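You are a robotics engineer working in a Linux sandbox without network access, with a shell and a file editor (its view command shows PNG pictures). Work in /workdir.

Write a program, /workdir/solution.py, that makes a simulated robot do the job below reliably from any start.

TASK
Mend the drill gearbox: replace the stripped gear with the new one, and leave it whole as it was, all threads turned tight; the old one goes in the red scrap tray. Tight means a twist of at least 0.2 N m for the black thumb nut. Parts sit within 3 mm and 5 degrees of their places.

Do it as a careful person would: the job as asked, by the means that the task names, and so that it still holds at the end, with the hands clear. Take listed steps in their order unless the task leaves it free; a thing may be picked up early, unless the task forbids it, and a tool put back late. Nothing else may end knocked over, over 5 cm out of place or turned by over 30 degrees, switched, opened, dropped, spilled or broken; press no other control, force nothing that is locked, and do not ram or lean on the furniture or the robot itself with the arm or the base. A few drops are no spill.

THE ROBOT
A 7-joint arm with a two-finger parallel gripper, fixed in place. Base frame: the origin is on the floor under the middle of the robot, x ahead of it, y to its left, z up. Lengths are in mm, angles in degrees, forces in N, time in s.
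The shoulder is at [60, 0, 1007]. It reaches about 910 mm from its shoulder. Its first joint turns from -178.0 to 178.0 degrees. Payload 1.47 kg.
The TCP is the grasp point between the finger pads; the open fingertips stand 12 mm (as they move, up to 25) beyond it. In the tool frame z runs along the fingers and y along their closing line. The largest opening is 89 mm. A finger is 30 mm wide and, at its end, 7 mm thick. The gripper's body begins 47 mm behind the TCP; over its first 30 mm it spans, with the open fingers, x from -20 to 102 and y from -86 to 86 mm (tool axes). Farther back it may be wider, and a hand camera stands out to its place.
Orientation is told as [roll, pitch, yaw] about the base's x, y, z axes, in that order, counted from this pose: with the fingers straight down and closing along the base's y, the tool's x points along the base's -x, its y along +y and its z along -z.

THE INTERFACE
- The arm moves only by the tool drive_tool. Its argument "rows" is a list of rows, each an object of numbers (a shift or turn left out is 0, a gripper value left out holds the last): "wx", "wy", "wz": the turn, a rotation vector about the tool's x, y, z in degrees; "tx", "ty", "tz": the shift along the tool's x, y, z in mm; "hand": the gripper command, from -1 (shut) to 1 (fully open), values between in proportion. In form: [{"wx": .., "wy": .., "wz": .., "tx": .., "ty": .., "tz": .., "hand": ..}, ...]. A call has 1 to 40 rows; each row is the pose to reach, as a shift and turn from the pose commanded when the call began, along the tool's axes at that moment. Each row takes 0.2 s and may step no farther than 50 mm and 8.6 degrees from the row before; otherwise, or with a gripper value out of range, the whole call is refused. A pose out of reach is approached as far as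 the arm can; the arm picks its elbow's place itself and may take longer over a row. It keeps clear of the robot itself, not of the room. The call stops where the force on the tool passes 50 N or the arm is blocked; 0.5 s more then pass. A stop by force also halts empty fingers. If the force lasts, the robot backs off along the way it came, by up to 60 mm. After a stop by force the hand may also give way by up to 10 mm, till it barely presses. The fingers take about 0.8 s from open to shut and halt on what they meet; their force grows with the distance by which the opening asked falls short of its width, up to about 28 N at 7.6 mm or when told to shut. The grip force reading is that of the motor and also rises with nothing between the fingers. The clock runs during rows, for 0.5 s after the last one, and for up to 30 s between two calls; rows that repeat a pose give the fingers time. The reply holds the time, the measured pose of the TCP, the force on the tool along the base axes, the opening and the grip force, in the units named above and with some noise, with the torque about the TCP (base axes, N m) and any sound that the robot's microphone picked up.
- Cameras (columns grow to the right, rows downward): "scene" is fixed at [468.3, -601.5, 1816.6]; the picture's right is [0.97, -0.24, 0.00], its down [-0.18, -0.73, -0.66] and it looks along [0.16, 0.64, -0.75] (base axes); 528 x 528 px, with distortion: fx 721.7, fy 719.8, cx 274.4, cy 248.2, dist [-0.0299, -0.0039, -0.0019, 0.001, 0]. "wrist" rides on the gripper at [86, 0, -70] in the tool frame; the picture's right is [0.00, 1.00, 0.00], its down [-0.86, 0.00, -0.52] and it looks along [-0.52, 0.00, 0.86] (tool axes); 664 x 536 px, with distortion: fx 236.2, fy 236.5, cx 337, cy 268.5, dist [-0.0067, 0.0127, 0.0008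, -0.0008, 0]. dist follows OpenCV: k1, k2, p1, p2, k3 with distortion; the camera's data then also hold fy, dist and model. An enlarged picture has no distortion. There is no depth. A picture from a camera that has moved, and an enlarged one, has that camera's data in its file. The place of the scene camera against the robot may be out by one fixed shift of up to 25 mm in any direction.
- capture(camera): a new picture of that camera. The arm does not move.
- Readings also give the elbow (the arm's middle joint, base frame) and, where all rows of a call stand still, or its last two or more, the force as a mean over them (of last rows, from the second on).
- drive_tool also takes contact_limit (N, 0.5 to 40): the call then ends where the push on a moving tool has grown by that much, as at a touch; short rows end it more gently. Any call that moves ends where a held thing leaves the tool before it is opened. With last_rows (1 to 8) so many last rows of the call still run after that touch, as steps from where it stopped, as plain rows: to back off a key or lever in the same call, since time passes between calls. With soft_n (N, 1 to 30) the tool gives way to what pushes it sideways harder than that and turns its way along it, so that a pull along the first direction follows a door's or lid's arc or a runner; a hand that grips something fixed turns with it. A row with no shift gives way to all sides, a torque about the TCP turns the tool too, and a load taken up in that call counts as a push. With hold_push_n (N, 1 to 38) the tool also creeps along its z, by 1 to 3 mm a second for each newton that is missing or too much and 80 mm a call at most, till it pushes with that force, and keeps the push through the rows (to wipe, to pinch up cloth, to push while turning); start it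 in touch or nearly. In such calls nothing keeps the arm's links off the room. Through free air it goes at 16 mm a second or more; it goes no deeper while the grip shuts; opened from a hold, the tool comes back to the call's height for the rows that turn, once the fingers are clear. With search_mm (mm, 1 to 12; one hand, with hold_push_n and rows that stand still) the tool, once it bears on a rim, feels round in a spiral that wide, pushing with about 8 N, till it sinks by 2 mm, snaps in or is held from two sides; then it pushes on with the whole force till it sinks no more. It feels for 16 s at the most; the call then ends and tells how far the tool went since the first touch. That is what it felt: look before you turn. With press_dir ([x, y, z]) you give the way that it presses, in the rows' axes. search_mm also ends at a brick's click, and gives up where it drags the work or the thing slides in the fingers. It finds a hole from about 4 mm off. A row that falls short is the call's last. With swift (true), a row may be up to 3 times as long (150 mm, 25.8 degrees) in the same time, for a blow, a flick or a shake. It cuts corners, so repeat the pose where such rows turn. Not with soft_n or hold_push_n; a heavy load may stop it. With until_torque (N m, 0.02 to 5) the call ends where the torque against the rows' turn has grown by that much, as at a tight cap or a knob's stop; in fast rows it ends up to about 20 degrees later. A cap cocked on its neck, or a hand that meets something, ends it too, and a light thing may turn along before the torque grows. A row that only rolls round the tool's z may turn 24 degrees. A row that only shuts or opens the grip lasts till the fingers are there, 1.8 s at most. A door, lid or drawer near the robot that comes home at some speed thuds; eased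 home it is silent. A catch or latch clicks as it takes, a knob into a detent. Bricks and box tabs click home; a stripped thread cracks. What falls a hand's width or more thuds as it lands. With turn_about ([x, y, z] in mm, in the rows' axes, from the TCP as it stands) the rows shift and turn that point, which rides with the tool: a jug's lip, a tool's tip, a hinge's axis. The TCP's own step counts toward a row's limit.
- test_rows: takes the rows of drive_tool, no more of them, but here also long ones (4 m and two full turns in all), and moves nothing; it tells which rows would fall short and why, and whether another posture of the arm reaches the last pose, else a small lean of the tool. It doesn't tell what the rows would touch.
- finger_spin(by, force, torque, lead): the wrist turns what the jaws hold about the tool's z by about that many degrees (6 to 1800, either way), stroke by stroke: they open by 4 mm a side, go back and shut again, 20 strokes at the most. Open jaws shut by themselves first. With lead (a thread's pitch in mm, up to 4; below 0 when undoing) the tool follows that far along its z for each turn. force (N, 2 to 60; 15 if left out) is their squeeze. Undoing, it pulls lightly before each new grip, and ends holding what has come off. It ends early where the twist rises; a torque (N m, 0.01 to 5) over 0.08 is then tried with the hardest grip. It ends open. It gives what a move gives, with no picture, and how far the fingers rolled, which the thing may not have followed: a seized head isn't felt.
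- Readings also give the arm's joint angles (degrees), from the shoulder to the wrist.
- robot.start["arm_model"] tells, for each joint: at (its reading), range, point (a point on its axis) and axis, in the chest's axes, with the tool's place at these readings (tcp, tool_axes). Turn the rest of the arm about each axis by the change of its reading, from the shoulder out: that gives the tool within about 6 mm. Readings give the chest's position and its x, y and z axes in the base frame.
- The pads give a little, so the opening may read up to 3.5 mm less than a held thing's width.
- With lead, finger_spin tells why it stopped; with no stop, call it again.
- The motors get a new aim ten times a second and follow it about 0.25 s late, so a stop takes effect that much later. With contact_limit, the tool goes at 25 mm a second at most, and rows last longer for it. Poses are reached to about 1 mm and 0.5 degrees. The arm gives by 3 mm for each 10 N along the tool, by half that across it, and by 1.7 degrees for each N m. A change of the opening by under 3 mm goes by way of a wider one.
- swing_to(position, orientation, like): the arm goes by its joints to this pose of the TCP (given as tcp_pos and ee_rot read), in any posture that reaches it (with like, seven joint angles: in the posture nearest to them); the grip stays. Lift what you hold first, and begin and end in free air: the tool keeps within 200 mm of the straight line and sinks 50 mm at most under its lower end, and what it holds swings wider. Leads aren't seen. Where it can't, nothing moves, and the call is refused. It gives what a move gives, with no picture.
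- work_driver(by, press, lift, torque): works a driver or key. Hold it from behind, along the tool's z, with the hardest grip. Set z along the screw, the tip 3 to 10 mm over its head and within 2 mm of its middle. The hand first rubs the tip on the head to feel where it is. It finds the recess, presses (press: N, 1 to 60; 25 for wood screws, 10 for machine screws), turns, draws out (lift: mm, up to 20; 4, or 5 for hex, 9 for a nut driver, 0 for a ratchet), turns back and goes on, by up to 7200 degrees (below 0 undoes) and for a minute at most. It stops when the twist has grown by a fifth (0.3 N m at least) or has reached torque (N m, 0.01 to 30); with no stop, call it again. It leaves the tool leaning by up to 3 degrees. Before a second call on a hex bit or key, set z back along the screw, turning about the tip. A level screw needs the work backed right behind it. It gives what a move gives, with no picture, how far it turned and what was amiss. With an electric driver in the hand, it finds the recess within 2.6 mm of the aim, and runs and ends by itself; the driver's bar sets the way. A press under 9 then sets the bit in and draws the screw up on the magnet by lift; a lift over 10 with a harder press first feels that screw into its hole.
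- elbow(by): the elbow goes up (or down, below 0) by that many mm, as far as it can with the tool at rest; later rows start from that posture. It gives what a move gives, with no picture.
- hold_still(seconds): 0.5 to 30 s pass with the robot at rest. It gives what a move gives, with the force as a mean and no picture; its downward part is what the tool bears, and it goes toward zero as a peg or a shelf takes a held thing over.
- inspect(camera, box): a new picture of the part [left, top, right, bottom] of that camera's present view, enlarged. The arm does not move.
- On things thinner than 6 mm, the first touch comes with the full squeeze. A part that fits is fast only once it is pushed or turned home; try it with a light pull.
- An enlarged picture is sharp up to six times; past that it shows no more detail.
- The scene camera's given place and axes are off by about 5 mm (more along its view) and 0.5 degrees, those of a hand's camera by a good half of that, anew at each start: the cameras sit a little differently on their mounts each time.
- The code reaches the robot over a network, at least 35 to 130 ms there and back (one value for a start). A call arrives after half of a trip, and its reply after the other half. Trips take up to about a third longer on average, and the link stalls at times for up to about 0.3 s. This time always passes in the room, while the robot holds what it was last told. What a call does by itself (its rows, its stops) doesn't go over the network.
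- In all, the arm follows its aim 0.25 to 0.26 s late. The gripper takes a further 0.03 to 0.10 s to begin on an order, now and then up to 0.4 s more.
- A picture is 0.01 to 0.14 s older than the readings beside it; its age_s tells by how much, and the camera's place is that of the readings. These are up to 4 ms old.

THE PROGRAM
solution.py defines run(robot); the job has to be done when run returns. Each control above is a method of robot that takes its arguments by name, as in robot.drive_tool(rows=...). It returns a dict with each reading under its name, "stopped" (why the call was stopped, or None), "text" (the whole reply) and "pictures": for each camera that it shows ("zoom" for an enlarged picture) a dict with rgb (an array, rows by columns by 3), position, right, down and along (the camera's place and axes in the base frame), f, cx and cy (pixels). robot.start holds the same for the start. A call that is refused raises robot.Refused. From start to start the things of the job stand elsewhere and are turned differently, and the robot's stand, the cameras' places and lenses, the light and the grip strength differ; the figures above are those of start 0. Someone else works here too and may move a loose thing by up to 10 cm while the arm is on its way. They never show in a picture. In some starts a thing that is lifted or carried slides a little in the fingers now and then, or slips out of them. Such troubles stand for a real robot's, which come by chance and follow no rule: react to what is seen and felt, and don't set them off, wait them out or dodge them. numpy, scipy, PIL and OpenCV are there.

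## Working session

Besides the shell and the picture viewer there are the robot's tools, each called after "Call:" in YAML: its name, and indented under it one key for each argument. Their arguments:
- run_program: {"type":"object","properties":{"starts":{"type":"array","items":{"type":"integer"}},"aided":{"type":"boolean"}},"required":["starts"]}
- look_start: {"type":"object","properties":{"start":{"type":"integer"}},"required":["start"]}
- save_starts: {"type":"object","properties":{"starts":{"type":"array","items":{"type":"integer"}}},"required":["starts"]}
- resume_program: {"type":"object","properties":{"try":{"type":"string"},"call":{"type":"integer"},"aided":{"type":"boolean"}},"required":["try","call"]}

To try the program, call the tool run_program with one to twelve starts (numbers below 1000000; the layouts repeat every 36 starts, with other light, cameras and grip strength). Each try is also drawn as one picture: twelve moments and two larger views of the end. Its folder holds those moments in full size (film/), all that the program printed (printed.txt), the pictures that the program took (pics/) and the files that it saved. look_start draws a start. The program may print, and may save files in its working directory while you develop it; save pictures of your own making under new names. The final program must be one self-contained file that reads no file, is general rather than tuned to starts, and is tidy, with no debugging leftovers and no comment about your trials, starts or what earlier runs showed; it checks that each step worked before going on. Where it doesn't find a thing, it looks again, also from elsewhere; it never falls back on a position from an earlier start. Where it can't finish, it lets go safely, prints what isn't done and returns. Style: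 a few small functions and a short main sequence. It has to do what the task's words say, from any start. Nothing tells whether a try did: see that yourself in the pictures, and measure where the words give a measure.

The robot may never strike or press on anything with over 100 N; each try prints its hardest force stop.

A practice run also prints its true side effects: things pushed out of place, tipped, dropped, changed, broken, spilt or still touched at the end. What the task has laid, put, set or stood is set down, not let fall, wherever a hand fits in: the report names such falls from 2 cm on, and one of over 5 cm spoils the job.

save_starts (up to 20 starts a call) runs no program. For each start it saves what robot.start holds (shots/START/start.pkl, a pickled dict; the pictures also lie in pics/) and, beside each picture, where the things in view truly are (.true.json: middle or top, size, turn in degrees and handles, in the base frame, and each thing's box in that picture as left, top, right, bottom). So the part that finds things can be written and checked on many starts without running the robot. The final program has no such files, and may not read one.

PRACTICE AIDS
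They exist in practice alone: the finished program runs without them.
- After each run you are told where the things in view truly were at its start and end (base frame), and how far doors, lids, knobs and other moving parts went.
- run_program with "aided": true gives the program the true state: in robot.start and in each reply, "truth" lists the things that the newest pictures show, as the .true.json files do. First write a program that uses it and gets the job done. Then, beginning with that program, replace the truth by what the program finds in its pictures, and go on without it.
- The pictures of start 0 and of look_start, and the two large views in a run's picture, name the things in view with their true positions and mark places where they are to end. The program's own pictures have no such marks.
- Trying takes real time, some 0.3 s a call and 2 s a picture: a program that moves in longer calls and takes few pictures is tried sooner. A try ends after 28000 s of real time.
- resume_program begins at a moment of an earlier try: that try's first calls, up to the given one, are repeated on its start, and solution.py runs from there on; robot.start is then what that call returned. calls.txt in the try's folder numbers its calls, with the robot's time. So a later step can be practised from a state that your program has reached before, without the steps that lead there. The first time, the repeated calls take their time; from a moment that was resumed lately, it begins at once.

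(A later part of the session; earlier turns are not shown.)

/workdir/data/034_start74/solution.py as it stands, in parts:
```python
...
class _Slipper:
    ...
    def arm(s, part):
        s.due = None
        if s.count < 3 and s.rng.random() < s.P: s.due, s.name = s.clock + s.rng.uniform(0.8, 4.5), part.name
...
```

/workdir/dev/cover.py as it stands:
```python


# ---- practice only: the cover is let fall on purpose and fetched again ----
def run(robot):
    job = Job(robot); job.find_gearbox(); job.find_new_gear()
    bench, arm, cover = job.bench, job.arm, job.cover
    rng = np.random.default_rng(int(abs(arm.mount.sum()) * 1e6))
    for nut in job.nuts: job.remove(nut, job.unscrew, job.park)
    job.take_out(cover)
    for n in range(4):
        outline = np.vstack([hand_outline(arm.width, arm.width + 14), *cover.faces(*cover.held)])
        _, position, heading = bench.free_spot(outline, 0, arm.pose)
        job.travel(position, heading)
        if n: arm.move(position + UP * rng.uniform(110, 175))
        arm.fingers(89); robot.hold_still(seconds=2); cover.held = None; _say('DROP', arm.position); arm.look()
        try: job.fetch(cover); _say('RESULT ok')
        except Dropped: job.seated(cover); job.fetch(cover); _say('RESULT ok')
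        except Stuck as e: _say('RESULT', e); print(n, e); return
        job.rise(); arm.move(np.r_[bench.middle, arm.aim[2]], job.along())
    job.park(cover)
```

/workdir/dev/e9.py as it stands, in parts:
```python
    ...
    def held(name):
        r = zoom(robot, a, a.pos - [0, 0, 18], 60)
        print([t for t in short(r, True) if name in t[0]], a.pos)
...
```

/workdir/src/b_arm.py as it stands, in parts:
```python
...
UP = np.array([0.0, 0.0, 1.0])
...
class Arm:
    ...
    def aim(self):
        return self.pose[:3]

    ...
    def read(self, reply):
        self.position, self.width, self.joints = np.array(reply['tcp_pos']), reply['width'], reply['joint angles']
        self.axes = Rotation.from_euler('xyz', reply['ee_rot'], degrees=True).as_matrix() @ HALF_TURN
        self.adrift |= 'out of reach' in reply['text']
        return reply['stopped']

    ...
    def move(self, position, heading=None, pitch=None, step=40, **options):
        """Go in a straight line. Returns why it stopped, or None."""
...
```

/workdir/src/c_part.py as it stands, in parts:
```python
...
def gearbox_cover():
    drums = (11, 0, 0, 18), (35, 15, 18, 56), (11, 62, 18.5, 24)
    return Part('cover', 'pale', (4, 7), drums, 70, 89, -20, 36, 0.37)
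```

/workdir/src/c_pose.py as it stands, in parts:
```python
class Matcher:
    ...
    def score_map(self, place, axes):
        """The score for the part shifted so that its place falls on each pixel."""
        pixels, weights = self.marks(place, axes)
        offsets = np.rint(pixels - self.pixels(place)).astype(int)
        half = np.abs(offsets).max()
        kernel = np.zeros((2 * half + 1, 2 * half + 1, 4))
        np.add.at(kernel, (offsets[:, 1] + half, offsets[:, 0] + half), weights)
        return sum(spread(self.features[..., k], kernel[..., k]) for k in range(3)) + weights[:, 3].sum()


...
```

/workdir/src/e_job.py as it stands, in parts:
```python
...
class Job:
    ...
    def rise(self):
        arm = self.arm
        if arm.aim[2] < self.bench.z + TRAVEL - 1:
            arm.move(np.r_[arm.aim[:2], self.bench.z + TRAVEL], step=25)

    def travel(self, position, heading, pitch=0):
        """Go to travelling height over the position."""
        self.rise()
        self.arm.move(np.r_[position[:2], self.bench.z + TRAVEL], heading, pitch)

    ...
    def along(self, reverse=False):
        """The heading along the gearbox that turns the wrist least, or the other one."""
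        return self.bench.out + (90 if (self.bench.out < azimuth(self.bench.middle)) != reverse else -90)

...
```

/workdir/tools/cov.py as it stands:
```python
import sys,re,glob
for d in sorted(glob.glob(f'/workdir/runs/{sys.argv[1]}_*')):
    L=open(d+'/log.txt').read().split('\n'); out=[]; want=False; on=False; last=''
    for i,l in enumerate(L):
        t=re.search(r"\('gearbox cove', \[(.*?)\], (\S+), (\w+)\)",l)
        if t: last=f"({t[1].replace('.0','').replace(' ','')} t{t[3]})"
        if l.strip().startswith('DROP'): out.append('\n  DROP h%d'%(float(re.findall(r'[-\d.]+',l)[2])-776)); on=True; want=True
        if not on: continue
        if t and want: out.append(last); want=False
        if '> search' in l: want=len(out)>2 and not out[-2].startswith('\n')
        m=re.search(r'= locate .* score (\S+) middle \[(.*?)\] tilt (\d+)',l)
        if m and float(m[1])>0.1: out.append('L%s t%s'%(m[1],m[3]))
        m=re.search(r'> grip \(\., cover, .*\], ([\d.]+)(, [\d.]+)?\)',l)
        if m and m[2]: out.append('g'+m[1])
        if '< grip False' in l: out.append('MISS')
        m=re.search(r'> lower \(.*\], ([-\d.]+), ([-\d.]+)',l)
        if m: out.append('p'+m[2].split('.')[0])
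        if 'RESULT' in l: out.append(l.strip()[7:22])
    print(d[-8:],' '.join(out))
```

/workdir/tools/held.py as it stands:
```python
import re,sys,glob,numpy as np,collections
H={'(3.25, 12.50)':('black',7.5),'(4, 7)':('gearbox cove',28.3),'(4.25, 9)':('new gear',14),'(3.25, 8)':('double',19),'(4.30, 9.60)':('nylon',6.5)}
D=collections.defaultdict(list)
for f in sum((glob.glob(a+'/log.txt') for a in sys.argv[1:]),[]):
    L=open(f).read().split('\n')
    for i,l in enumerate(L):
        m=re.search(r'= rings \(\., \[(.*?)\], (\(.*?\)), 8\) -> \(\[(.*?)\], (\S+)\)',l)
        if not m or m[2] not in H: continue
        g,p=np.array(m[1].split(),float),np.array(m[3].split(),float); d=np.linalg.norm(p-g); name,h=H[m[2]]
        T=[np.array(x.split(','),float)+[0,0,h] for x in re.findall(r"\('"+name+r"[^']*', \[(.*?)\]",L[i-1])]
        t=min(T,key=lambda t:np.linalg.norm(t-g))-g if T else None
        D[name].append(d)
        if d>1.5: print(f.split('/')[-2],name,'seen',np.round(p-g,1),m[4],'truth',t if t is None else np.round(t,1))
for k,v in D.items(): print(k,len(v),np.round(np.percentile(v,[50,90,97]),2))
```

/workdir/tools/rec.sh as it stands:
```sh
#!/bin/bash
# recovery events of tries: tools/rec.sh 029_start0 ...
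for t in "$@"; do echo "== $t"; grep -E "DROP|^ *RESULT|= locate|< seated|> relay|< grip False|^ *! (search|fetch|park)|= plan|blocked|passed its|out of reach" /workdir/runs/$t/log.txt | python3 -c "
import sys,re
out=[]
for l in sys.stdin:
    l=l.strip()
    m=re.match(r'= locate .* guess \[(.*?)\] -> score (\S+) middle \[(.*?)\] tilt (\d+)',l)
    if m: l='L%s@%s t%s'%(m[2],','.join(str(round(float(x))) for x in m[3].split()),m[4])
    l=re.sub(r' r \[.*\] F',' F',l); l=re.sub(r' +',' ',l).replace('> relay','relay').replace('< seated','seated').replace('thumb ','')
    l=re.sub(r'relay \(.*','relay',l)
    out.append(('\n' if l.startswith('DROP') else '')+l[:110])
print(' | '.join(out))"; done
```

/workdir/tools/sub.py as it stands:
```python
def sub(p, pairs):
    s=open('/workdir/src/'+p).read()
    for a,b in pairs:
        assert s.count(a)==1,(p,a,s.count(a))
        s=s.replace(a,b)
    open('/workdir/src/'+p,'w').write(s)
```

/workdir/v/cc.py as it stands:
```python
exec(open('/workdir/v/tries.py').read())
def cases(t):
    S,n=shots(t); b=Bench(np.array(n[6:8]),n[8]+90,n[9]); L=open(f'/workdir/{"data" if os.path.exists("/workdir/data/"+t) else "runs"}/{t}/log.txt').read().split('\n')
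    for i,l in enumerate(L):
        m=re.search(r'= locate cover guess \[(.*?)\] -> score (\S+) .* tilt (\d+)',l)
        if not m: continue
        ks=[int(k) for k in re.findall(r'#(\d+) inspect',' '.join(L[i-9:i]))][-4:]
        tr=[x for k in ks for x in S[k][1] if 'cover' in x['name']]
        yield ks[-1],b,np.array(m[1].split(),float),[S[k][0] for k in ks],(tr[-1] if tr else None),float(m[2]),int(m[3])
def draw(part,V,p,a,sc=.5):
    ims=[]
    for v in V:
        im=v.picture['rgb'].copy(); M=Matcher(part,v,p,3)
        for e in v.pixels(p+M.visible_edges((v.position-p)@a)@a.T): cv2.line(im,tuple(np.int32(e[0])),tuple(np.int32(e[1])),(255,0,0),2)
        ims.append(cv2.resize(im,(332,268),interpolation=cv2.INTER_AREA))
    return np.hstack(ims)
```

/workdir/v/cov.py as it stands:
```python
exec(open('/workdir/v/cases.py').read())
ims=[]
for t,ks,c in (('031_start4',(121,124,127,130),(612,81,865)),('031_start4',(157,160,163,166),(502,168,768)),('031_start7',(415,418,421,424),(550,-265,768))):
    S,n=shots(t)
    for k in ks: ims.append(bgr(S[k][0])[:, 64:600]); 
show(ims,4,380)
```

```bash
cd /workdir; python3 - <<'E'
exec(open('/workdir/tools/sub.py').read())
sub('c_part.py',[("70, 89, -20, 36, 0.37)","70, 89, -20, 36, 0.4)")])
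s=open('/workdir/dev/cover.py').read()
s=s.replace("""        job.travel(position, heading)
        if n: arm.move(position + UP * rng.uniform(110, 175))
""","""        way = position[:2] - bench.middle; part = rng.uniform(45, 100) / np.linalg.norm(way)
        job.travel(bench.middle + way * part, arm.heading + part * (heading - arm.heading))
""").replace("range(4)","range(3)").replace("job.rise(); arm.move(np.r_[bench.middle, arm.aim[2]], job.along())","job.travel(bench.middle, job.along(cover.held[1][0, 0] < 0))")
open('/workdir/dev/cover.py','w').write(s)
E
./build.sh dev/cover.py dev/dbg.py
```

```text
(no output)
```

Call:
run_program:
  starts: [262,263,264,265,266,267,268,269]
  aided: true

```text
start 262: the program ran to its end; ended at 348 s after 172 calls; force stops 0; side effects: gb cover on the floor; picture: runs/047_start262/film.png
truly, at the start (base frame, mm): new gear middle [644.0, -193.0, 754.0], turned -59.0 degrees; gearbox cover middle [565.0, -320.0, 858.0], turned -90.0 degrees; black thumb nut middle [565.0, -259.0, 875.0], turned -90.0 degrees; black thumb nut middle [565.0, -381.0, 875.0], turned -90.0 degrees; scrap top [465.0, -500.0, 744.0], turned -87.0 degrees
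truly, at the end (base frame, mm): new gear middle [644.0, -193.0, 754.0], turned -59.0 degrees; double gear middle [565.0, -338.0, 837.0], turned -90.0 degrees; nylon bush middle [565.0, -304.0, 852.0], turned -90.0 degrees; gearbox cover middle [128.0, -703.0, 28.0], turned -93.0 degrees; black thumb nut middle [512.0, -182.0, 747.0], turned -78.0 degrees; black thumb nut middle [439.0, -386.0, 747.0], turned -80.0 degrees; stripped gear middle [565.0, -304.0, 832.0], turned -90.0 degrees; scrap top [465.0, -500.0, 744.0], turned -87.0 degrees; red scrap tray middle [465.0, -500.0, 752.0], turned -87.0 degrees; gearbox leaflet middle [815.0, -318.0, 873.0], turned -91.0 degrees; dry cell middle [580.0, -655.0, 765.0], turned -90.0 degrees; dry cell middle [490.0, -660.0, 765.0], turned -65.0 degrees
0 the cover was not found

start 263: the program ran to its end; ended at 767 s after 335 calls; force stops 0; side effects: none; picture: runs/047_start263/film.png
truly, at the start (base frame, mm): new gear middle [588.0, -2.0, 754.0], turned -150.0 degrees; gearbox cover middle [565.0, 230.0, 858.0], turned -90.0 degrees; black thumb nut middle [565.0, 291.0, 875.0], turned -90.0 degrees; black thumb nut middle [565.0, 169.0, 875.0], turned -90.0 degrees; scrap top [465.0, 50.0, 744.0], turned -87.0 degrees
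truly, at the end (base frame, mm): new gear middle [588.0, -2.0, 754.0], turned -150.0 degrees; double gear middle [565.0, 212.0, 837.0], turned -90.0 degrees; nylon bush middle [565.0, 246.0, 852.0], turned -90.0 degrees; gearbox cover middle [723.0, 430.0, 769.0], turned 171.0 degrees; black thumb nut middle [486.0, 356.0, 747.0], turned -94.0 degrees; black thumb nut middle [673.0, 49.0, 747.0], turned -98.0 degrees; stripped gear middle [565.0, 246.0, 832.0], turned -90.0 degrees; scrap top [425.0, 53.0, 744.0], turned -111.0 degrees; red scrap tray middle [425.0, 53.0, 752.0], turned -111.0 degrees; gearbox leaflet middle [825.0, 143.0, 873.0], turned -81.0 degrees; dry cell middle [580.0, -105.0, 765.0], turned -90.0 degrees; dry cell middle [490.0, -110.0, 765.0], turned -65.0 degrees; lamp handle middle [630.0, -190.0, 794.0], turned -78.0 degrees
1 the cover was not found

start 264: the program ran to its end; ended at 820 s after 380 calls; force stops 0; side effects: none; picture: runs/047_start264/film.png
truly, at the start (base frame, mm): new gear middle [722.0, -45.0, 754.0], turned 170.0 degrees; gearbox cover middle [615.0, 130.0, 858.0], turned -90.0 degrees; black thumb nut middle [615.0, 191.0, 875.0], turned -90.0 degrees; black thumb nut middle [615.0, 69.0, 875.0], turned -90.0 degrees; scrap top [515.0, -50.0, 744.0], turned -87.0 degrees; dry cell middle [540.0, -210.0, 765.0], turned -65.0 degrees; red scrap tray middle [515.0, -50.0, 752.0], turned -87.0 degrees; lamp head middle [525.0, -300.0, 758.0], turned 90.0 degrees; dry cell middle [630.0, -205.0, 765.0], turned -90.0 degrees; lamp handle middle [680.0, -290.0, 794.0], turned -78.0 degrees; reflector middle [495.0, -390.0, 748.0], turned 90.0 degrees
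truly, at the end (base frame, mm): new gear middle [723.0, -45.0, 754.0], turned 170.0 degrees; double gear middle [615.0, 113.0, 837.0], turned -90.0 degrees; nylon bush middle [615.0, 146.0, 852.0], turned -90.0 degrees; gearbox cover middle [729.0, 99.0, 768.0], turned 88.0 degrees; black thumb nut middle [538.0, 256.0, 747.0], turned -92.0 degrees; black thumb nut middle [577.0, 4.0, 747.0], turned 33.0 degrees; stripped gear middle [615.0, 146.0, 832.0], turned -90.0 degrees; scrap top [515.0, -50.0, 744.0], turned -87.0 degrees; gearbox leaflet middle [919.0, 152.0, 873.0], turned -94.0 degrees; red scrap tray middle [515.0, -50.0, 752.0], turned -87.0 degrees; dry cell middle [630.0, -205.0, 765.0], turned -90.0 degrees; dry cell middle [540.0, -210.0, 765.0], turned -65.0 degrees; lamp handle middle [680.0, -290.0, 794.0], turned -78.0 degrees
0 the cover could not be picked up

start 265: the program ran to its end; ended at 876 s after 345 calls; force stops 0; side effects: il cell0 tipped; gb cover on the floor; il cell0 was pushed out of place; gb cover was dropped, not set down; picture: runs/047_start265/film.png
truly, at the start (base frame, mm): new gear middle [319.0, 637.0, 754.0], turned 146.0 degrees; gearbox cover middle [378.0, 491.0, 858.0], turned -45.0 degrees; black thumb nut middle [335.0, 535.0, 875.0], turned -45.0 degrees; black thumb nut middle [421.0, 448.0, 875.0], turned -45.0 degrees; scrap top [435.0, 293.0, 744.0], turned -42.0 degrees; red scrap tray middle [435.0, 293.0, 752.0], turned -42.0 degrees; dry cell middle [566.0, 198.0, 765.0], turned -20.0 degrees; dry cell middle [626.0, 265.0, 765.0], turned -45.0 degrees
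truly, at the end (base frame, mm): new gear middle [319.0, 637.0, 754.0], turned 146.0 degrees; double gear middle [391.0, 479.0, 837.0], turned -45.0 degrees; nylon bush middle [367.0, 503.0, 852.0], turned -45.0 degrees; black thumb nut middle [234.0, 526.0, 747.0], turned -49.0 degrees; black thumb nut middle [494.0, 393.0, 747.0], turned -174.0 degrees; stripped gear middle [367.0, 503.0, 832.0], turned -45.0 degrees; scrap top [435.0, 293.0, 744.0], turned -42.0 degrees; lamp handle middle [721.0, 240.0, 794.0], turned -33.0 degrees; dry cell middle [664.0, 258.0, 753.0], turned -121.0 degrees; dry cell middle [566.0, 198.0, 765.0], turned -20.0 degrees; lamp head middle [619.0, 124.0, 758.0], turned 135.0 degrees; red scrap tray middle [435.0, 293.0, 752.0], turned -42.0 degrees; reflector middle [661.0, 39.0, 748.0], turned 135.0 degrees; lamp globe middle [884.0, 71.0, 774.0], turned 135.0 degrees; lamp leaflet middle [978.0, 328.0, 873.0], turned -45.0 degrees; gearbox leaflet middle [559.0, 678.0, 873.0], turned -45.0 degrees
1 the cover was not found

start 266: the program ran to its end; ended at 701 s after 294 calls; force stops 0; side effects: none; picture: runs/047_start266/film.png
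truly, at the start (base frame, mm): new gear middle [708.0, -54.0, 754.0], turned -164.0 degrees; gearbox cover middle [665.0, 130.0, 858.0], turned -90.0 degrees; black thumb nut middle [665.0, 191.0, 875.0], turned -90.0 degrees; black thumb nut middle [665.0, 69.0, 875.0], turned -90.0 degrees; scrap top [565.0, -50.0, 744.0], turned -87.0 degrees
truly, at the end (base frame, mm): new gear middle [708.0, -54.0, 754.0], turned -164.0 degrees; double gear middle [665.0, 112.0, 837.0], turned -90.0 degrees; nylon bush middle [665.0, 146.0, 852.0], turned -90.0 degrees; gearbox cover middle [682.0, 208.0, 841.0], turned 46.0 degrees; black thumb nut middle [587.0, 256.0, 747.0], turned -94.0 degrees; black thumb nut middle [539.0, 76.0, 747.0], turned 155.0 degrees; stripped gear middle [665.0, 146.0, 832.0], turned -90.0 degrees; scrap top [565.0, -50.0, 744.0], turned -87.0 degrees; gearbox leaflet middle [927.0, 61.0, 873.0], turned -84.0 degrees; red scrap tray middle [565.0, -50.0, 752.0], turned -87.0 degrees; blue tray middle [620.0, 580.0, 760.0], turned -90.0 degrees
1 the cover was not found

start 267: the program ran to its end; ended at 635 s after 288 calls; force stops 0; side effects: gb cover on the floor; gb nut1 on the floor; gb cover was dropped, not set down; picture: runs/047_start267/film.png
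truly, at the start (base frame, mm): new gear middle [589.0, 14.0, 754.0], turned 64.0 degrees; gearbox cover middle [715.0, 130.0, 858.0], turned -90.0 degrees; black thumb nut middle [715.0, 191.0, 875.0], turned -90.0 degrees; black thumb nut middle [715.0, 69.0, 875.0], turned -90.0 degrees; scrap top [832.0, -28.0, 744.0], turned -74.0 degrees
truly, at the end (base frame, mm): new gear middle [589.0, 14.0, 754.0], turned 64.0 degrees; double gear middle [715.0, 113.0, 837.0], turned -90.0 degrees; nylon bush middle [715.0, 146.0, 853.0], turned -90.0 degrees; gearbox cover middle [361.0, 8.0, 28.0], turned 95.0 degrees; black thumb nut middle [637.0, 256.0, 747.0], turned -94.0 degrees; stripped gear middle [715.0, 146.0, 832.0], turned -90.0 degrees; scrap top [843.0, -21.0, 744.0], turned -74.0 degrees; red scrap tray middle [843.0, -21.0, 752.0], turned -74.0 degrees; gearbox leaflet middle [1015.0, 156.0, 873.0], turned -89.0 degrees; dry cell middle [730.0, -205.0, 765.0], turned -91.0 degrees; dry cell middle [640.0, -210.0, 765.0], turned -65.0 degrees; lamp handle middle [780.0, -290.0, 794.0], turned -78.0 degrees; lamp head middle [625.0, -300.0, 758.0], turned 90.0 degrees
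1 the cover was not found

start 268: the program ran to its end; ended at 371 s after 175 calls; force stops 0; side effects: gb cover on the floor; picture: runs/047_start268/film.png
truly, at the start (base frame, mm): new gear middle [719.0, 33.0, 754.0], turned 102.0 degrees; gearbox cover middle [665.0, 180.0, 858.0], turned -90.0 degrees; black thumb nut middle [665.0, 241.0, 875.0], turned -90.0 degrees; black thumb nut middle [665.0, 119.0, 875.0], turned -90.0 degrees; scrap top [565.0, 0.0, 744.0], turned -87.0 degrees
truly, at the end (base frame, mm): new gear middle [719.0, 33.0, 754.0], turned 102.0 degrees; double gear middle [665.0, 162.0, 837.0], turned -90.0 degrees; nylon bush middle [665.0, 196.0, 852.0], turned -90.0 degrees; black thumb nut middle [587.0, 305.0, 747.0], turned -91.0 degrees; black thumb nut middle [744.0, -30.0, 747.0], turned 139.0 degrees; stripped gear middle [665.0, 196.0, 832.0], turned -90.0 degrees; scrap top [565.0, 0.0, 744.0], turned -87.0 degrees; red scrap tray middle [565.0, 0.0, 752.0], turned -87.0 degrees; dry cell middle [680.0, -155.0, 765.0], turned -90.0 degrees; gearbox leaflet middle [978.0, 217.0, 873.0], turned -91.0 degrees; dry cell middle [590.0, -160.0, 765.0], turned -65.0 degrees; lamp handle middle [730.0, -240.0, 794.0], turned -78.0 degrees; lamp head middle [575.0, -250.0, 758.0], turned 90.0 degrees
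0 the cover was not found

start 269: the program ran to its end; ended at 459 s after 200 calls; force stops 0; side effects: none; picture: runs/047_start269/film.png
truly, at the start (base frame, mm): new gear middle [778.0, 16.0, 754.0], turned -48.0 degrees; gearbox cover middle [665.0, 130.0, 858.0], turned -90.0 degrees; black thumb nut middle [665.0, 191.0, 875.0], turned -90.0 degrees; black thumb nut middle [665.0, 69.0, 875.0], turned -90.0 degrees; scrap top [565.0, -50.0, 744.0], turned -87.0 degrees; dry cell middle [590.0, -210.0, 765.0], turned -65.0 degrees; lamp head middle [575.0, -300.0, 758.0], turned 90.0 degrees; red scrap tray middle [565.0, -50.0, 752.0], turned -87.0 degrees
truly, at the end (base frame, mm): new gear middle [778.0, 16.0, 754.0], turned -48.0 degrees; double gear middle [665.0, 112.0, 837.0], turned -90.0 degrees; nylon bush middle [665.0, 146.0, 852.0], turned -90.0 degrees; gearbox cover middle [677.0, 210.0, 840.0], turned -123.0 degrees; black thumb nut middle [587.0, 255.0, 747.0], turned -93.0 degrees; black thumb nut middle [684.0, -56.0, 747.0], turned 154.0 degrees; stripped gear middle [665.0, 146.0, 832.0], turned -90.0 degrees; scrap top [565.0, -50.0, 744.0], turned -87.0 degrees; gearbox leaflet middle [964.0, 153.0, 873.0], turned -92.0 degrees; red scrap tray middle [565.0, -50.0, 752.0], turned -87.0 degrees; blue tray middle [620.0, 580.0, 760.0], turned -90.0 degrees
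0 the cover was not found
```

```bash
cd /workdir; python3 tools/cov.py 047 | cut -c1-330
```

```text
start262 
  DROP h173 (128,-703,28 t180) the cover was n
start263 
  DROP h173 (512,-29,775 t90) L0.27 t89 g22 p45 (559,77,768 t0) L0.45 t10 g22 p0 g22 p0 g22 p0 ok 
  DROP h174 (723,430,769 t143) the cover was n
start264 
  DROP h174 (722,8,769 t143) L0.24 t143 g70 p45 (658,-21,768 t0) L0.44 t11 g22 p0 g22 p0 g22 p0 g22 p0 g22 p0 g22 p0 g22 p0 g22 p0 g22 p0 the cover could
start265 
  DROP h175 (541,480,769 t143) L0.23 t139 g70 p-45 (618,303,768 t180) L0.33 t177 g70 p-45 (558,389,768 t0) L0.44 t2 ok 
  DROP h176 (305,694,35 t90) the cover was n
start266 
  DROP h173 (594,156,768 t180) L0.23 t174 g70 p-45 (539,204,768 t0) L0.42 t6 ok 
  DROP h174 (682,208,841 t56) the cover was n
start267 
  DROP h174 (679,-124,769 t143) L0.25 t138 g70 p45 (675,-127,768 t0) L0.45 t2 g22 p0 ok 
  DROP h174 (362,9,28 t178) the cover was n
start268 
  DROP h174 (618,211,29 t174) the cover was n
start269 
  DROP h173 (677,210,840 t57) the cover was n
```

```bash
cd /workdir && ls && wc -l src/*.py && cat build.sh && cat tools/lg.sh tools/sum.sh && ls runs | tail -15
```

```text
build.sh
data
dev
pics
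runs
shots
solution.py
src
src_v1
src_v2
src_v3
src_v4
start0
tools
v
view
  142 src/a_view.py
  180 src/b_arm.py
   76 src/c_part.py
  113 src/c_pose.py
  264 src/d_bench.py
  419 src/e_job.py
 1194 total
#!/bin/bash
cd /workdir; cat src/*.py "$@" > solution.py; python3 -c "import ast;ast.parse(open('/workdir/solution.py').read())"
#!/bin/bash
# tools/lg.sh try from to [name] : compact log, truth only for the named thing
python3 - "$@" <<'PY'
import sys,re
t,a,b=sys.argv[1:4]; name=sys.argv[4] if len(sys.argv)>4 else 'zzz'
for l in open(f'/workdir/runs/{t}/log.txt').read().split('\n')[int(a)-1:int(b)]:
    if re.search(r'#\d+ (inspect|capture)',l): l=l.split('[')[0]+' '.join(x for x in re.findall(r"\('[^)]*\)",l) if name in x)
    if re.search(r'best_pose|> approach|< see|> see',l): continue
    l=re.sub(r'; the commanded.*|stopped in row|: the force on the tool.*| Tz \S+','',l); l=re.sub(r'(?<=\S)  +',' ',l)
    print(l[:190])
PY
#!/bin/bash
# compact recovery events of a run: tools/sum.sh 036
cd /workdir; date; tools/rec.sh $(cd runs; ls -d $1_*) | sed -E 's/( \| seated True)+$//; s/L-[0-9.]+@[^|]*\| //g; s/! (park|fetch) Dropped\(\) \| //g; s/seated True/ok/g' | cut -c1-${2:-360}
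grep -c -E "hold_push_n" runs/$1_*/log.txt | grep -v ":0" | tr '\n' ' '; echo; grep -E "^ *! " runs/$1_*/log.txt | sed 's/log.txt: *//; s/runs.//' | tr '\n' ';' | cut -c1-700; echo; python3 tools/held.py runs/$1_* | grep seen
046_start255
046_start256
046_start257
046_start258
046_start259
046_start260
046_start261
047_start262
047_start263
047_start264
047_start265
047_start266
047_start267
047_start268
047_start269
```

```bash
cd /workdir && cat src/e_job.py
```

```text
STROKE = 120.0


class Job:
    def __init__(self, robot):
        self.robot, self.arm, self.bench = robot, Arm(robot), None
        self.nuts, self.cover = [thumb_nut(), thumb_nut()], gearbox_cover()
        self.bush, self.double = nylon_bush(), double_gear()
        self.old, self.new = gear('stripped gear', 'warm'), gear('new gear', 'brass')
        self.chance = np.random.default_rng(0)

    # Looking

    def guesses(self):
        """Places where the gearbox may be: from the fixed camera, then from the hand as it sweeps the room."""
        anywhere = np.array([300.0, 0.0]), 850, 5
        yield spot_gearbox(View(self.robot.start['pictures']['scene']), *anywhere)
        for direction in (0, 35, -35, 70, -70):
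            self.arm.face(SHOULDER[:2] + unit(direction))
            yield spot_gearbox(View(self.robot.capture(camera='scene')['pictures']['scene']), *anywhere)
            self.arm.move(self.arm.aim, direction + 60, 15)
            yield spot_gearbox(self.arm.look(), *anywhere)

    def find_gearbox(self):
        """Find the gearbox, then measure it and the camera's mount from close by."""
        arm = self.arm
        arm.fingers(89)
        for score, middle, axis in self.guesses():
            if score < 0.3:
                continue
            arm.face(middle)
            arm.move(np.r_[middle, BENCH + 310])
            score, middle, axis = spot_gearbox(arm.look(), middle, 150, 3)
            if score < 0.3:
                continue
            self.bench = Bench(middle, axis)
            close = [view.picture for view in self.overviews(self.bench.at(0, 0, COVER_TOP), 85)]
            for v, turn, pitch in (STUD, 90, 0), (STUD, 45, 20), (-STUD, -45, 20), (-STUD, -90, 0):
                heading = self.side_heading(turn)
                arm.move(self.bench.at(0, v, 197) - np.r_[pitch * unit(heading), 0], heading, pitch)
                close.append(arm.look(self.bench.at(0, v / 3, COVER_TOP), 70).picture)
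            fitted = calibrate(close, self.bench)
            if fitted:
                arm.mount, self.bench = fitted
                return
            arm.move(np.r_[middle, BENCH + 310])
        raise Stuck('the gearbox was not found')

    def side_heading(self, turn):
        facing = azimuth(self.bench.middle)
        return np.clip(self.bench.out + turn, facing - 135, facing + 135)

    def overviews(self, *enlarged):
        for side in (-1, 0, 1):
            self.arm.move(self.bench.at(0, 30 * side, 285), self.side_heading(90 * side), 0)
            yield self.arm.look(*enlarged)

    def survey(self):
        """Map the bench afresh."""
        self.rise()
        self.bench.chart(list(self.overviews()))

    def see(self, part, guess, reach, least=0.5):
        """The upright part's place near the guess, from an enlarged picture, or None."""
        place, score = part.sight(self.arm.look(guess, part.rings[1] + reach + 5), guess, reach)
        return place if score > least else None

    def seated(self, part):
        """Whether a look from above shows the part on its seat; the cover, which can sit cocked, from both ends."""
        if part.held is not None:
            part.axes = self.arm.axes @ part.held[1]
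        part.place = part.held = None
        for reverse in (False,) if part.round else (False, True):
            self.reach_for(part.seat, self.along(reverse), part.opening)
            place = self.see(part, part.seat, 4, 0.36 if part.round else 0.55)
            if place is None or np.linalg.norm(place - part.seat) > 2:
                return False
        part.lies(part.seat, turn_by([0, 0, self.along()]))
        return True

    def views_round(self, place, radius):
        """Enlarged pictures of the place from four sides."""
        middle = SHOULDER[:2] + np.clip(np.linalg.norm(place[:2] - SHOULDER[:2]), 350, 700) * unit(azimuth(place))
        turns = np.array([-135, -45, 45, 135]) * (1 if self.arm.heading < azimuth(place) else -1)
        for heading in azimuth(place) + turns:
            self.travel(middle + 40 * unit(heading), heading)
            yield self.arm.look(place, radius)

    def search(self, part):
        """Find the part however it lies: the first clear match, or else the best fair one."""
        possible = self.bench.possibility(part)
        self.rise()
        self.arm.fingers(89)
        self.arm.face(self.bench.middle)
        for _ in range(2):
            self.survey()
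            best = 0.42 * part.match, None, part.axes
            for guess in self.bench.likely_places(part):
                views = list(self.views_round(guess, 30 + 1.3 * part.radius))
                best = max([best, *locate(part, views, guess, possible)], key=lambda pose: pose[0])
                if best[0] > 0.85 * part.match:
                    break
            if best[1] is not None:
                part.lies(*best[1:])
                self.bench.chart(self.bench.views)
                return
        raise Stuck(f'the {part.name} was not found')

    # Moving

    def rise(self):
        arm = self.arm
        if arm.aim[2] < self.bench.z + TRAVEL - 1:
            arm.move(np.r_[arm.aim[:2], self.bench.z + TRAVEL], step=25)

    def travel(self, position, heading, pitch=0):
        """Go to travelling height over the position."""
        self.rise()
        self.arm.move(np.r_[position[:2], self.bench.z + TRAVEL], heading, pitch)

    def reach_for(self, position, heading, opening, pitch=0):
        """Bring the empty hand over the position, true to its commanded pose."""
        self.travel(position, heading, pitch)
        if self.arm.adrift:
            self.arm.swing(self.arm.pose, self.arm.joints)
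        self.arm.fingers(opening)

    def grip(self, part, position, width, excess=3):
        """Come down on the part and shut the fingers on it. False if they don't get that width between them."""
        arm, opening = self.arm, self.arm.width
        top = np.vstack(part.faces(part.place, part.axes))[:, 2].max()
        arm.move(np.r_[position[:2], top + 28], step=25)
        arm.move(position, step=5, contact_limit=6)
        if arm.position[2] < position[2] + 4:
            arm.fingers(0)
        if -4.5 < arm.width - width < excess:
            centred = part.place + arm.axes[:, 1] * (arm.axes[:, 1] @ (arm.position - position))
            part.held, arm.holding = ((centred - arm.position) @ arm.axes, arm.axes.T @ part.axes), width
        else:
            arm.fingers(opening)
        part.place = None
        return part.held is not None

    def lower(self, part, position, heading, pitch=0, slack=12):
        """Carry the part there, set it down by touch and let go. False if something is in the way."""
        arm = self.arm
        self.rise()
        arm.move(np.r_[position[:2], min(arm.aim[2], self.bench.z + TRAVEL + 50)], heading, pitch)
        arm.move(position + UP * 60)
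        if not arm.move(position + UP * 6, step=5, contact_limit=4):
            arm.move(position - UP * 12, step=2, contact_limit=4)
        if arm.position[2] > position[2] + slack:
            return False
        part.place, part.axes = arm.position + arm.axes @ part.held[0], arm.axes @ part.held[1]
        arm.fingers(arm.width + 14)
        part.held = None
        return True

    def park(self, part):
        """Set the held part down on a free piece of the mat, as upright as the hand allows."""
        hand = hand_outline(self.arm.width, self.arm.width + 14)
        outline = np.vstack([hand, *part.faces(*part.held)])
        for slack in (12, 12, 60):
            for pitch in best_pitch(part, part.held, hand)[0] * np.array([1, 0.7, 0]):
                room, position, heading = self.bench.free_spot(outline, pitch, self.arm.pose)
                if room >= 3:
                    break
            if self.lower(part, position, heading, pitch, slack):
                part.place = part.place if self.bench.stands(part) else None
                return
            self.survey()
        raise Stuck(f'there is no room for the {part.name}')

    def approach(self, part):
        """The room, position and heading for taking the upright part by its top."""
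        position = part.place + UP * part.grip
        turns = TURNS if part.round else wrap(bearing(part.axes[:, 0]) - azimuth(position) + np.array([0, 180]))
        headings, hand = azimuth(position) + turns, hand_outline(part.width, part.opening)
        costs = 0.03 * np.abs(headings - self.seat_heading(part))[:, None]
        return self.bench.best_pose(position[None], headings, 0, hand, costs, part)

    def pick(self, part):
        """Take the part that stands on the mat by its top, if it is still there and the hand can get at it."""
        self.reach_for(*self.approach(part)[1:], part.opening)
        part.place = self.see(part, part.place, 12)
        if part.place is None:
            return False
        room, position, heading = self.approach(part)
        if room < 3:
            return False
        self.travel(position, heading)
        self.arm.move(position + UP * 50)
        part.place = self.see(part, part.place, 4)
        return part.place is not None and self.grip(part, part.place + UP * part.grip, part.width)

    def relay(self, part):
        """Take the part as it lies and set it down in the open."""
        arm, plans = self.arm, list(plan_grips(part, self.bench))
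        if not plans:
            part.place = None
            return
        _, position, heading, pitch, width = min(plans, key=lambda plan: plan[0] + self.chance.uniform(0, 10))
        arm.face(position)
        self.reach_for(position, heading, wide_for(width), pitch)
        if self.grip(part, position, width, 2.5 + width / 8):
            if arm.move(arm.aim + UP * 50, step=5, contact_limit=20):
                arm.move(position, step=5, contact_limit=20)
                arm.fingers(wide_for(width))
                part.held = None
            else:
                arm.move(np.r_[arm.aim[:2], self.bench.z + TRAVEL + 50], step=25)
                self.park(part)

    def fetch(self, part):
        """Take the part upright by its top, wherever and however it lies."""
        for _ in range(10):
            if part.place is None:
                self.search(part)
            if self.bench.stands(part) and self.pick(part):
                return
            if part.place is not None:
                self.relay(part)
        raise Stuck(f'the {part.name} could not be picked up')

    # The steps of the job

    def along(self, reverse=False):
        """The heading along the gearbox that turns the wrist least, or the other one."""
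        return self.bench.out + (90 if (self.bench.out < azimuth(self.bench.middle)) != reverse else -90)

    def seat_heading(self, part, reverse=False):
        return azimuth(part.seat) + STROKE if part in self.nuts else self.along(reverse)

    def grip_seated(self, part, heading):
        self.reach_for(part.seat, heading, part.opening)
        if not self.grip(part, part.seat + UP * part.grip, part.width):
            raise Dropped

    def take_out(self, part):
        self.grip_seated(part, self.along())
        self.arm.move(self.arm.aim + UP * (part.entry + 3), step=8)

    def unscrew(self, nut):
        """Turn the nut off stroke by stroke, till a light pull lifts it."""
        arm, facing = self.arm, azimuth(nut.seat)
        self.grip_seated(nut, facing - STROKE)
        for stroke in range(18):
            arm.twist(nut.width, facing + STROKE, 2 * STROKE / 360 * (stroke < 9))
            if stroke >= 8:
                position = arm.aim
                if not arm.move(position + UP * 12, step=3, contact_limit=5):
                    return
                arm.move(position)
            arm.roll(nut.opening, facing - STROKE)
        raise Stuck('a thumb nut does not come off')

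    def scrap(self, part):
        """Lay the held part in the tray, once a look from above has shown that the tray is still there."""
        bench, hand = self.bench, hand_outline(part.width, part.opening)
        for _ in range(4):
            if bench.tray is not None:
                position = np.r_[bench.tray, bench.z + 4 + part.height + part.grip]
                heading = bench.best_pose(position[None] + UP * 10, azimuth(position) + TURNS, 0, hand)[2]
                self.travel(position, heading)
                tray = bench.find_tray([self.arm.look()])
                if tray is not None and np.linalg.norm(tray - bench.tray) < 15:
                    if self.lower(part, np.r_[tray, position[2]], heading):
                        return
            self.survey()
        raise Stuck('the scrap tray was not found')

    def remove(self, part, loosen, put):
        """Take the part off the gearbox and put it away, going after it if it slips from the fingers."""
        take = loosen
        for _ in range(6):
            try:
                take(part)
                return put(part)
            except Dropped:
                take = loosen if self.seated(part) else self.fetch
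        raise Stuck(f'the {part.name} keeps slipping')

    def see_held(self, part):
        """Correct the held part's place by a look; it may have slid along the fingers. False if it doesn't show."""
        arm, (held, axes) = self.arm, part.held
        view = arm.look(arm.position + arm.axes @ held, part.rings[1] + 14)
        place, score = part.sight(view, arm.position + arm.axes @ held, 8)
        eye, seen = (np.array([view.position, place]) - arm.position) @ arm.axes
        if abs(seen[0] - held[0]) > 1.2:
            seen = eye + (seen - eye) * (held[0] - eye[0]) / (seen[0] - eye[0])
        if score > 0.45:
            part.held = seen, axes
        return score > 0.45

    def insert(self, part, heading, rest):
        """Bring the held part down its shaft or studs. False if it doesn't get to rest so high over its seat."""
        arm, axes = self.arm, tool_axes(heading)
        self.travel(part.seat, heading)
        arm.move(part.seat - axes @ part.held[0] + UP * (part.entry + 12), step=15)
        if not self.see_held(part):
            return False
        wanted = part.seat - axes @ part.held[0] + UP * rest
        arm.move(np.r_[wanted[:2], arm.aim[2]])
        for _ in range(3):
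            arm.move(np.r_[arm.aim[:2], wanted[2] - 3], step=4, contact_limit=8)
            if np.linalg.norm(arm.position[:2] - wanted[:2]) > 3.5:
                break
            if arm.position[2] < wanted[2] + 3:
                return True
            if not arm.feel():
                break
        arm.move(np.r_[arm.aim[:2], wanted[2] + part.entry + 3], step=8)
        return False

    def fit(self, part, fasten=None):
        """Fetch the part and bring it to its seat; if it jams or slips, take it afresh."""
        for _ in range(6):
            with suppress(Dropped):
                self.fetch(part)
                reverse = not part.round and part.held[1][0, 0] < 0
                if not self.insert(part, self.seat_heading(part, reverse), 6 if fasten else 0):
                    self.park(part)
                    continue
                self.arm.fingers(part.opening)
                if fasten:
                    fasten(part)
            if self.seated(part):
                return
        raise Stuck(f'the {part.name} does not go in')

    def tighten(self, nut):
        """Run the nut down till it bears, then twist it as hard as the pads hold, to 0.2 N m at least."""
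        arm, facing = self.arm, azimuth(nut.seat)
        lowest = nut.seat[2] + nut.grip
        arm.move(np.r_[nut.seat[:2], lowest + 5.5])
        for _ in range(14):
            if arm.twist(nut.width, facing - STROKE, -min(2 * STROKE / 360, arm.aim[2] - lowest), until_torque=0.22):
                break
            arm.roll(nut.opening, facing + STROKE)
        arm.roll(nut.opening, facing)
        for torque in (0.3, 0.25, 0.22, 0.2):
            stopped = arm.read(self.robot.finger_spin(by=90, torque=torque, force=28, lead=1))
            arm.accept()
            if stopped and 'torque' in stopped:
                return arm.fingers(nut.opening)
        raise Stuck('a thumb nut does not get tight')

    def find_gears(self):
        """Find the seats in the open gearbox: the bush tops the stripped gear, beside the double gear."""
        bush, double = self.bush, self.double
        for reverse in (False, True):
            self.reach_for(self.bench.middle, self.along(reverse), 89)
            view = self.arm.look(self.bench.at(0, 0, 118), 40)
            for side in (1, -1):
                bush.seat, first = find_rings(view, self.bench.at(0, 16.5 * side, 119), bush.rings, 4)
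                double.seat, second = find_rings(view, self.bench.at(0, -18 * side, 116), double.rings, 4)
                if min(first, second) > 0.5:
                    self.old.seat = self.new.seat = bush.seat - UP * bush.height
                    bush.place, double.place, self.old.place = bush.seat, double.seat, self.old.seat
                    return
        raise Stuck('the gears were not found in the gearbox')

    def find_new_gear(self):
        """Take stock of the parts and find the new gear; whatever else stands on the mat is none of the job's."""
        bench = self.bench
        bench.parts = [*self.nuts, self.cover, self.bush, self.double, self.old, self.new]
        for part in bench.parts:
            part.seat, part.axes = bench.at(0, 0, COVER_TOP), turn_by([0, 0, self.along()])
        for part, v, top in (self.nuts[0], -STUD, NUT_TOP), (self.nuts[1], STUD, NUT_TOP), (self.cover, 0, COVER_TOP):
            part.place = part.seat = bench.at(0, v, top)
        self.search(self.new)
        bench.foreign = bench.loose & ~bench.taken(10)

    def open_gearbox(self):
        for nut in self.nuts:
            self.remove(nut, self.unscrew, self.park)
        self.remove(self.cover, self.take_out, self.park)

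    def scrap_stripped_gear(self):
        self.find_gears()
        for part in (self.bush, self.double):
            self.remove(part, self.take_out, self.park)
        self.remove(self.old, self.take_out, self.scrap)

    def fit_gears(self):
        for part in (self.new, self.double, self.bush):
            self.fit(part)

    def close_gearbox(self):
        self.fit(self.cover)
        for nut in self.nuts:
            self.fit(nut, self.tighten)

    def withdraw(self):
        """Set down what is still held, and take the hand clear of the work."""
        if self.bench is None:
            return
        for part in self.bench.parts:
            if part.held is not None and self.arm.holding:
                with suppress(Stuck, Dropped, self.robot.Refused):
                    self.park(part)
        with suppress(Dropped, self.robot.Refused):
            self.rise()
            self.arm.move(self.bench.at(-120, 0, 300), pitch=0)


def run(robot):
    job = Job(robot)
    steps = [job.find_gearbox, job.find_new_gear, job.open_gearbox,
             job.scrap_stripped_gear, job.fit_gears, job.close_gearbox]
    try:
        while steps:
            steps[0]()
            del steps[0]
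    except (Stuck, robot.Refused) as trouble:
        print(f'Stopped: {trouble}. Not done:', ', '.join(step.__name__.replace('_', ' ') for step in steps))
    job.withdraw()
```

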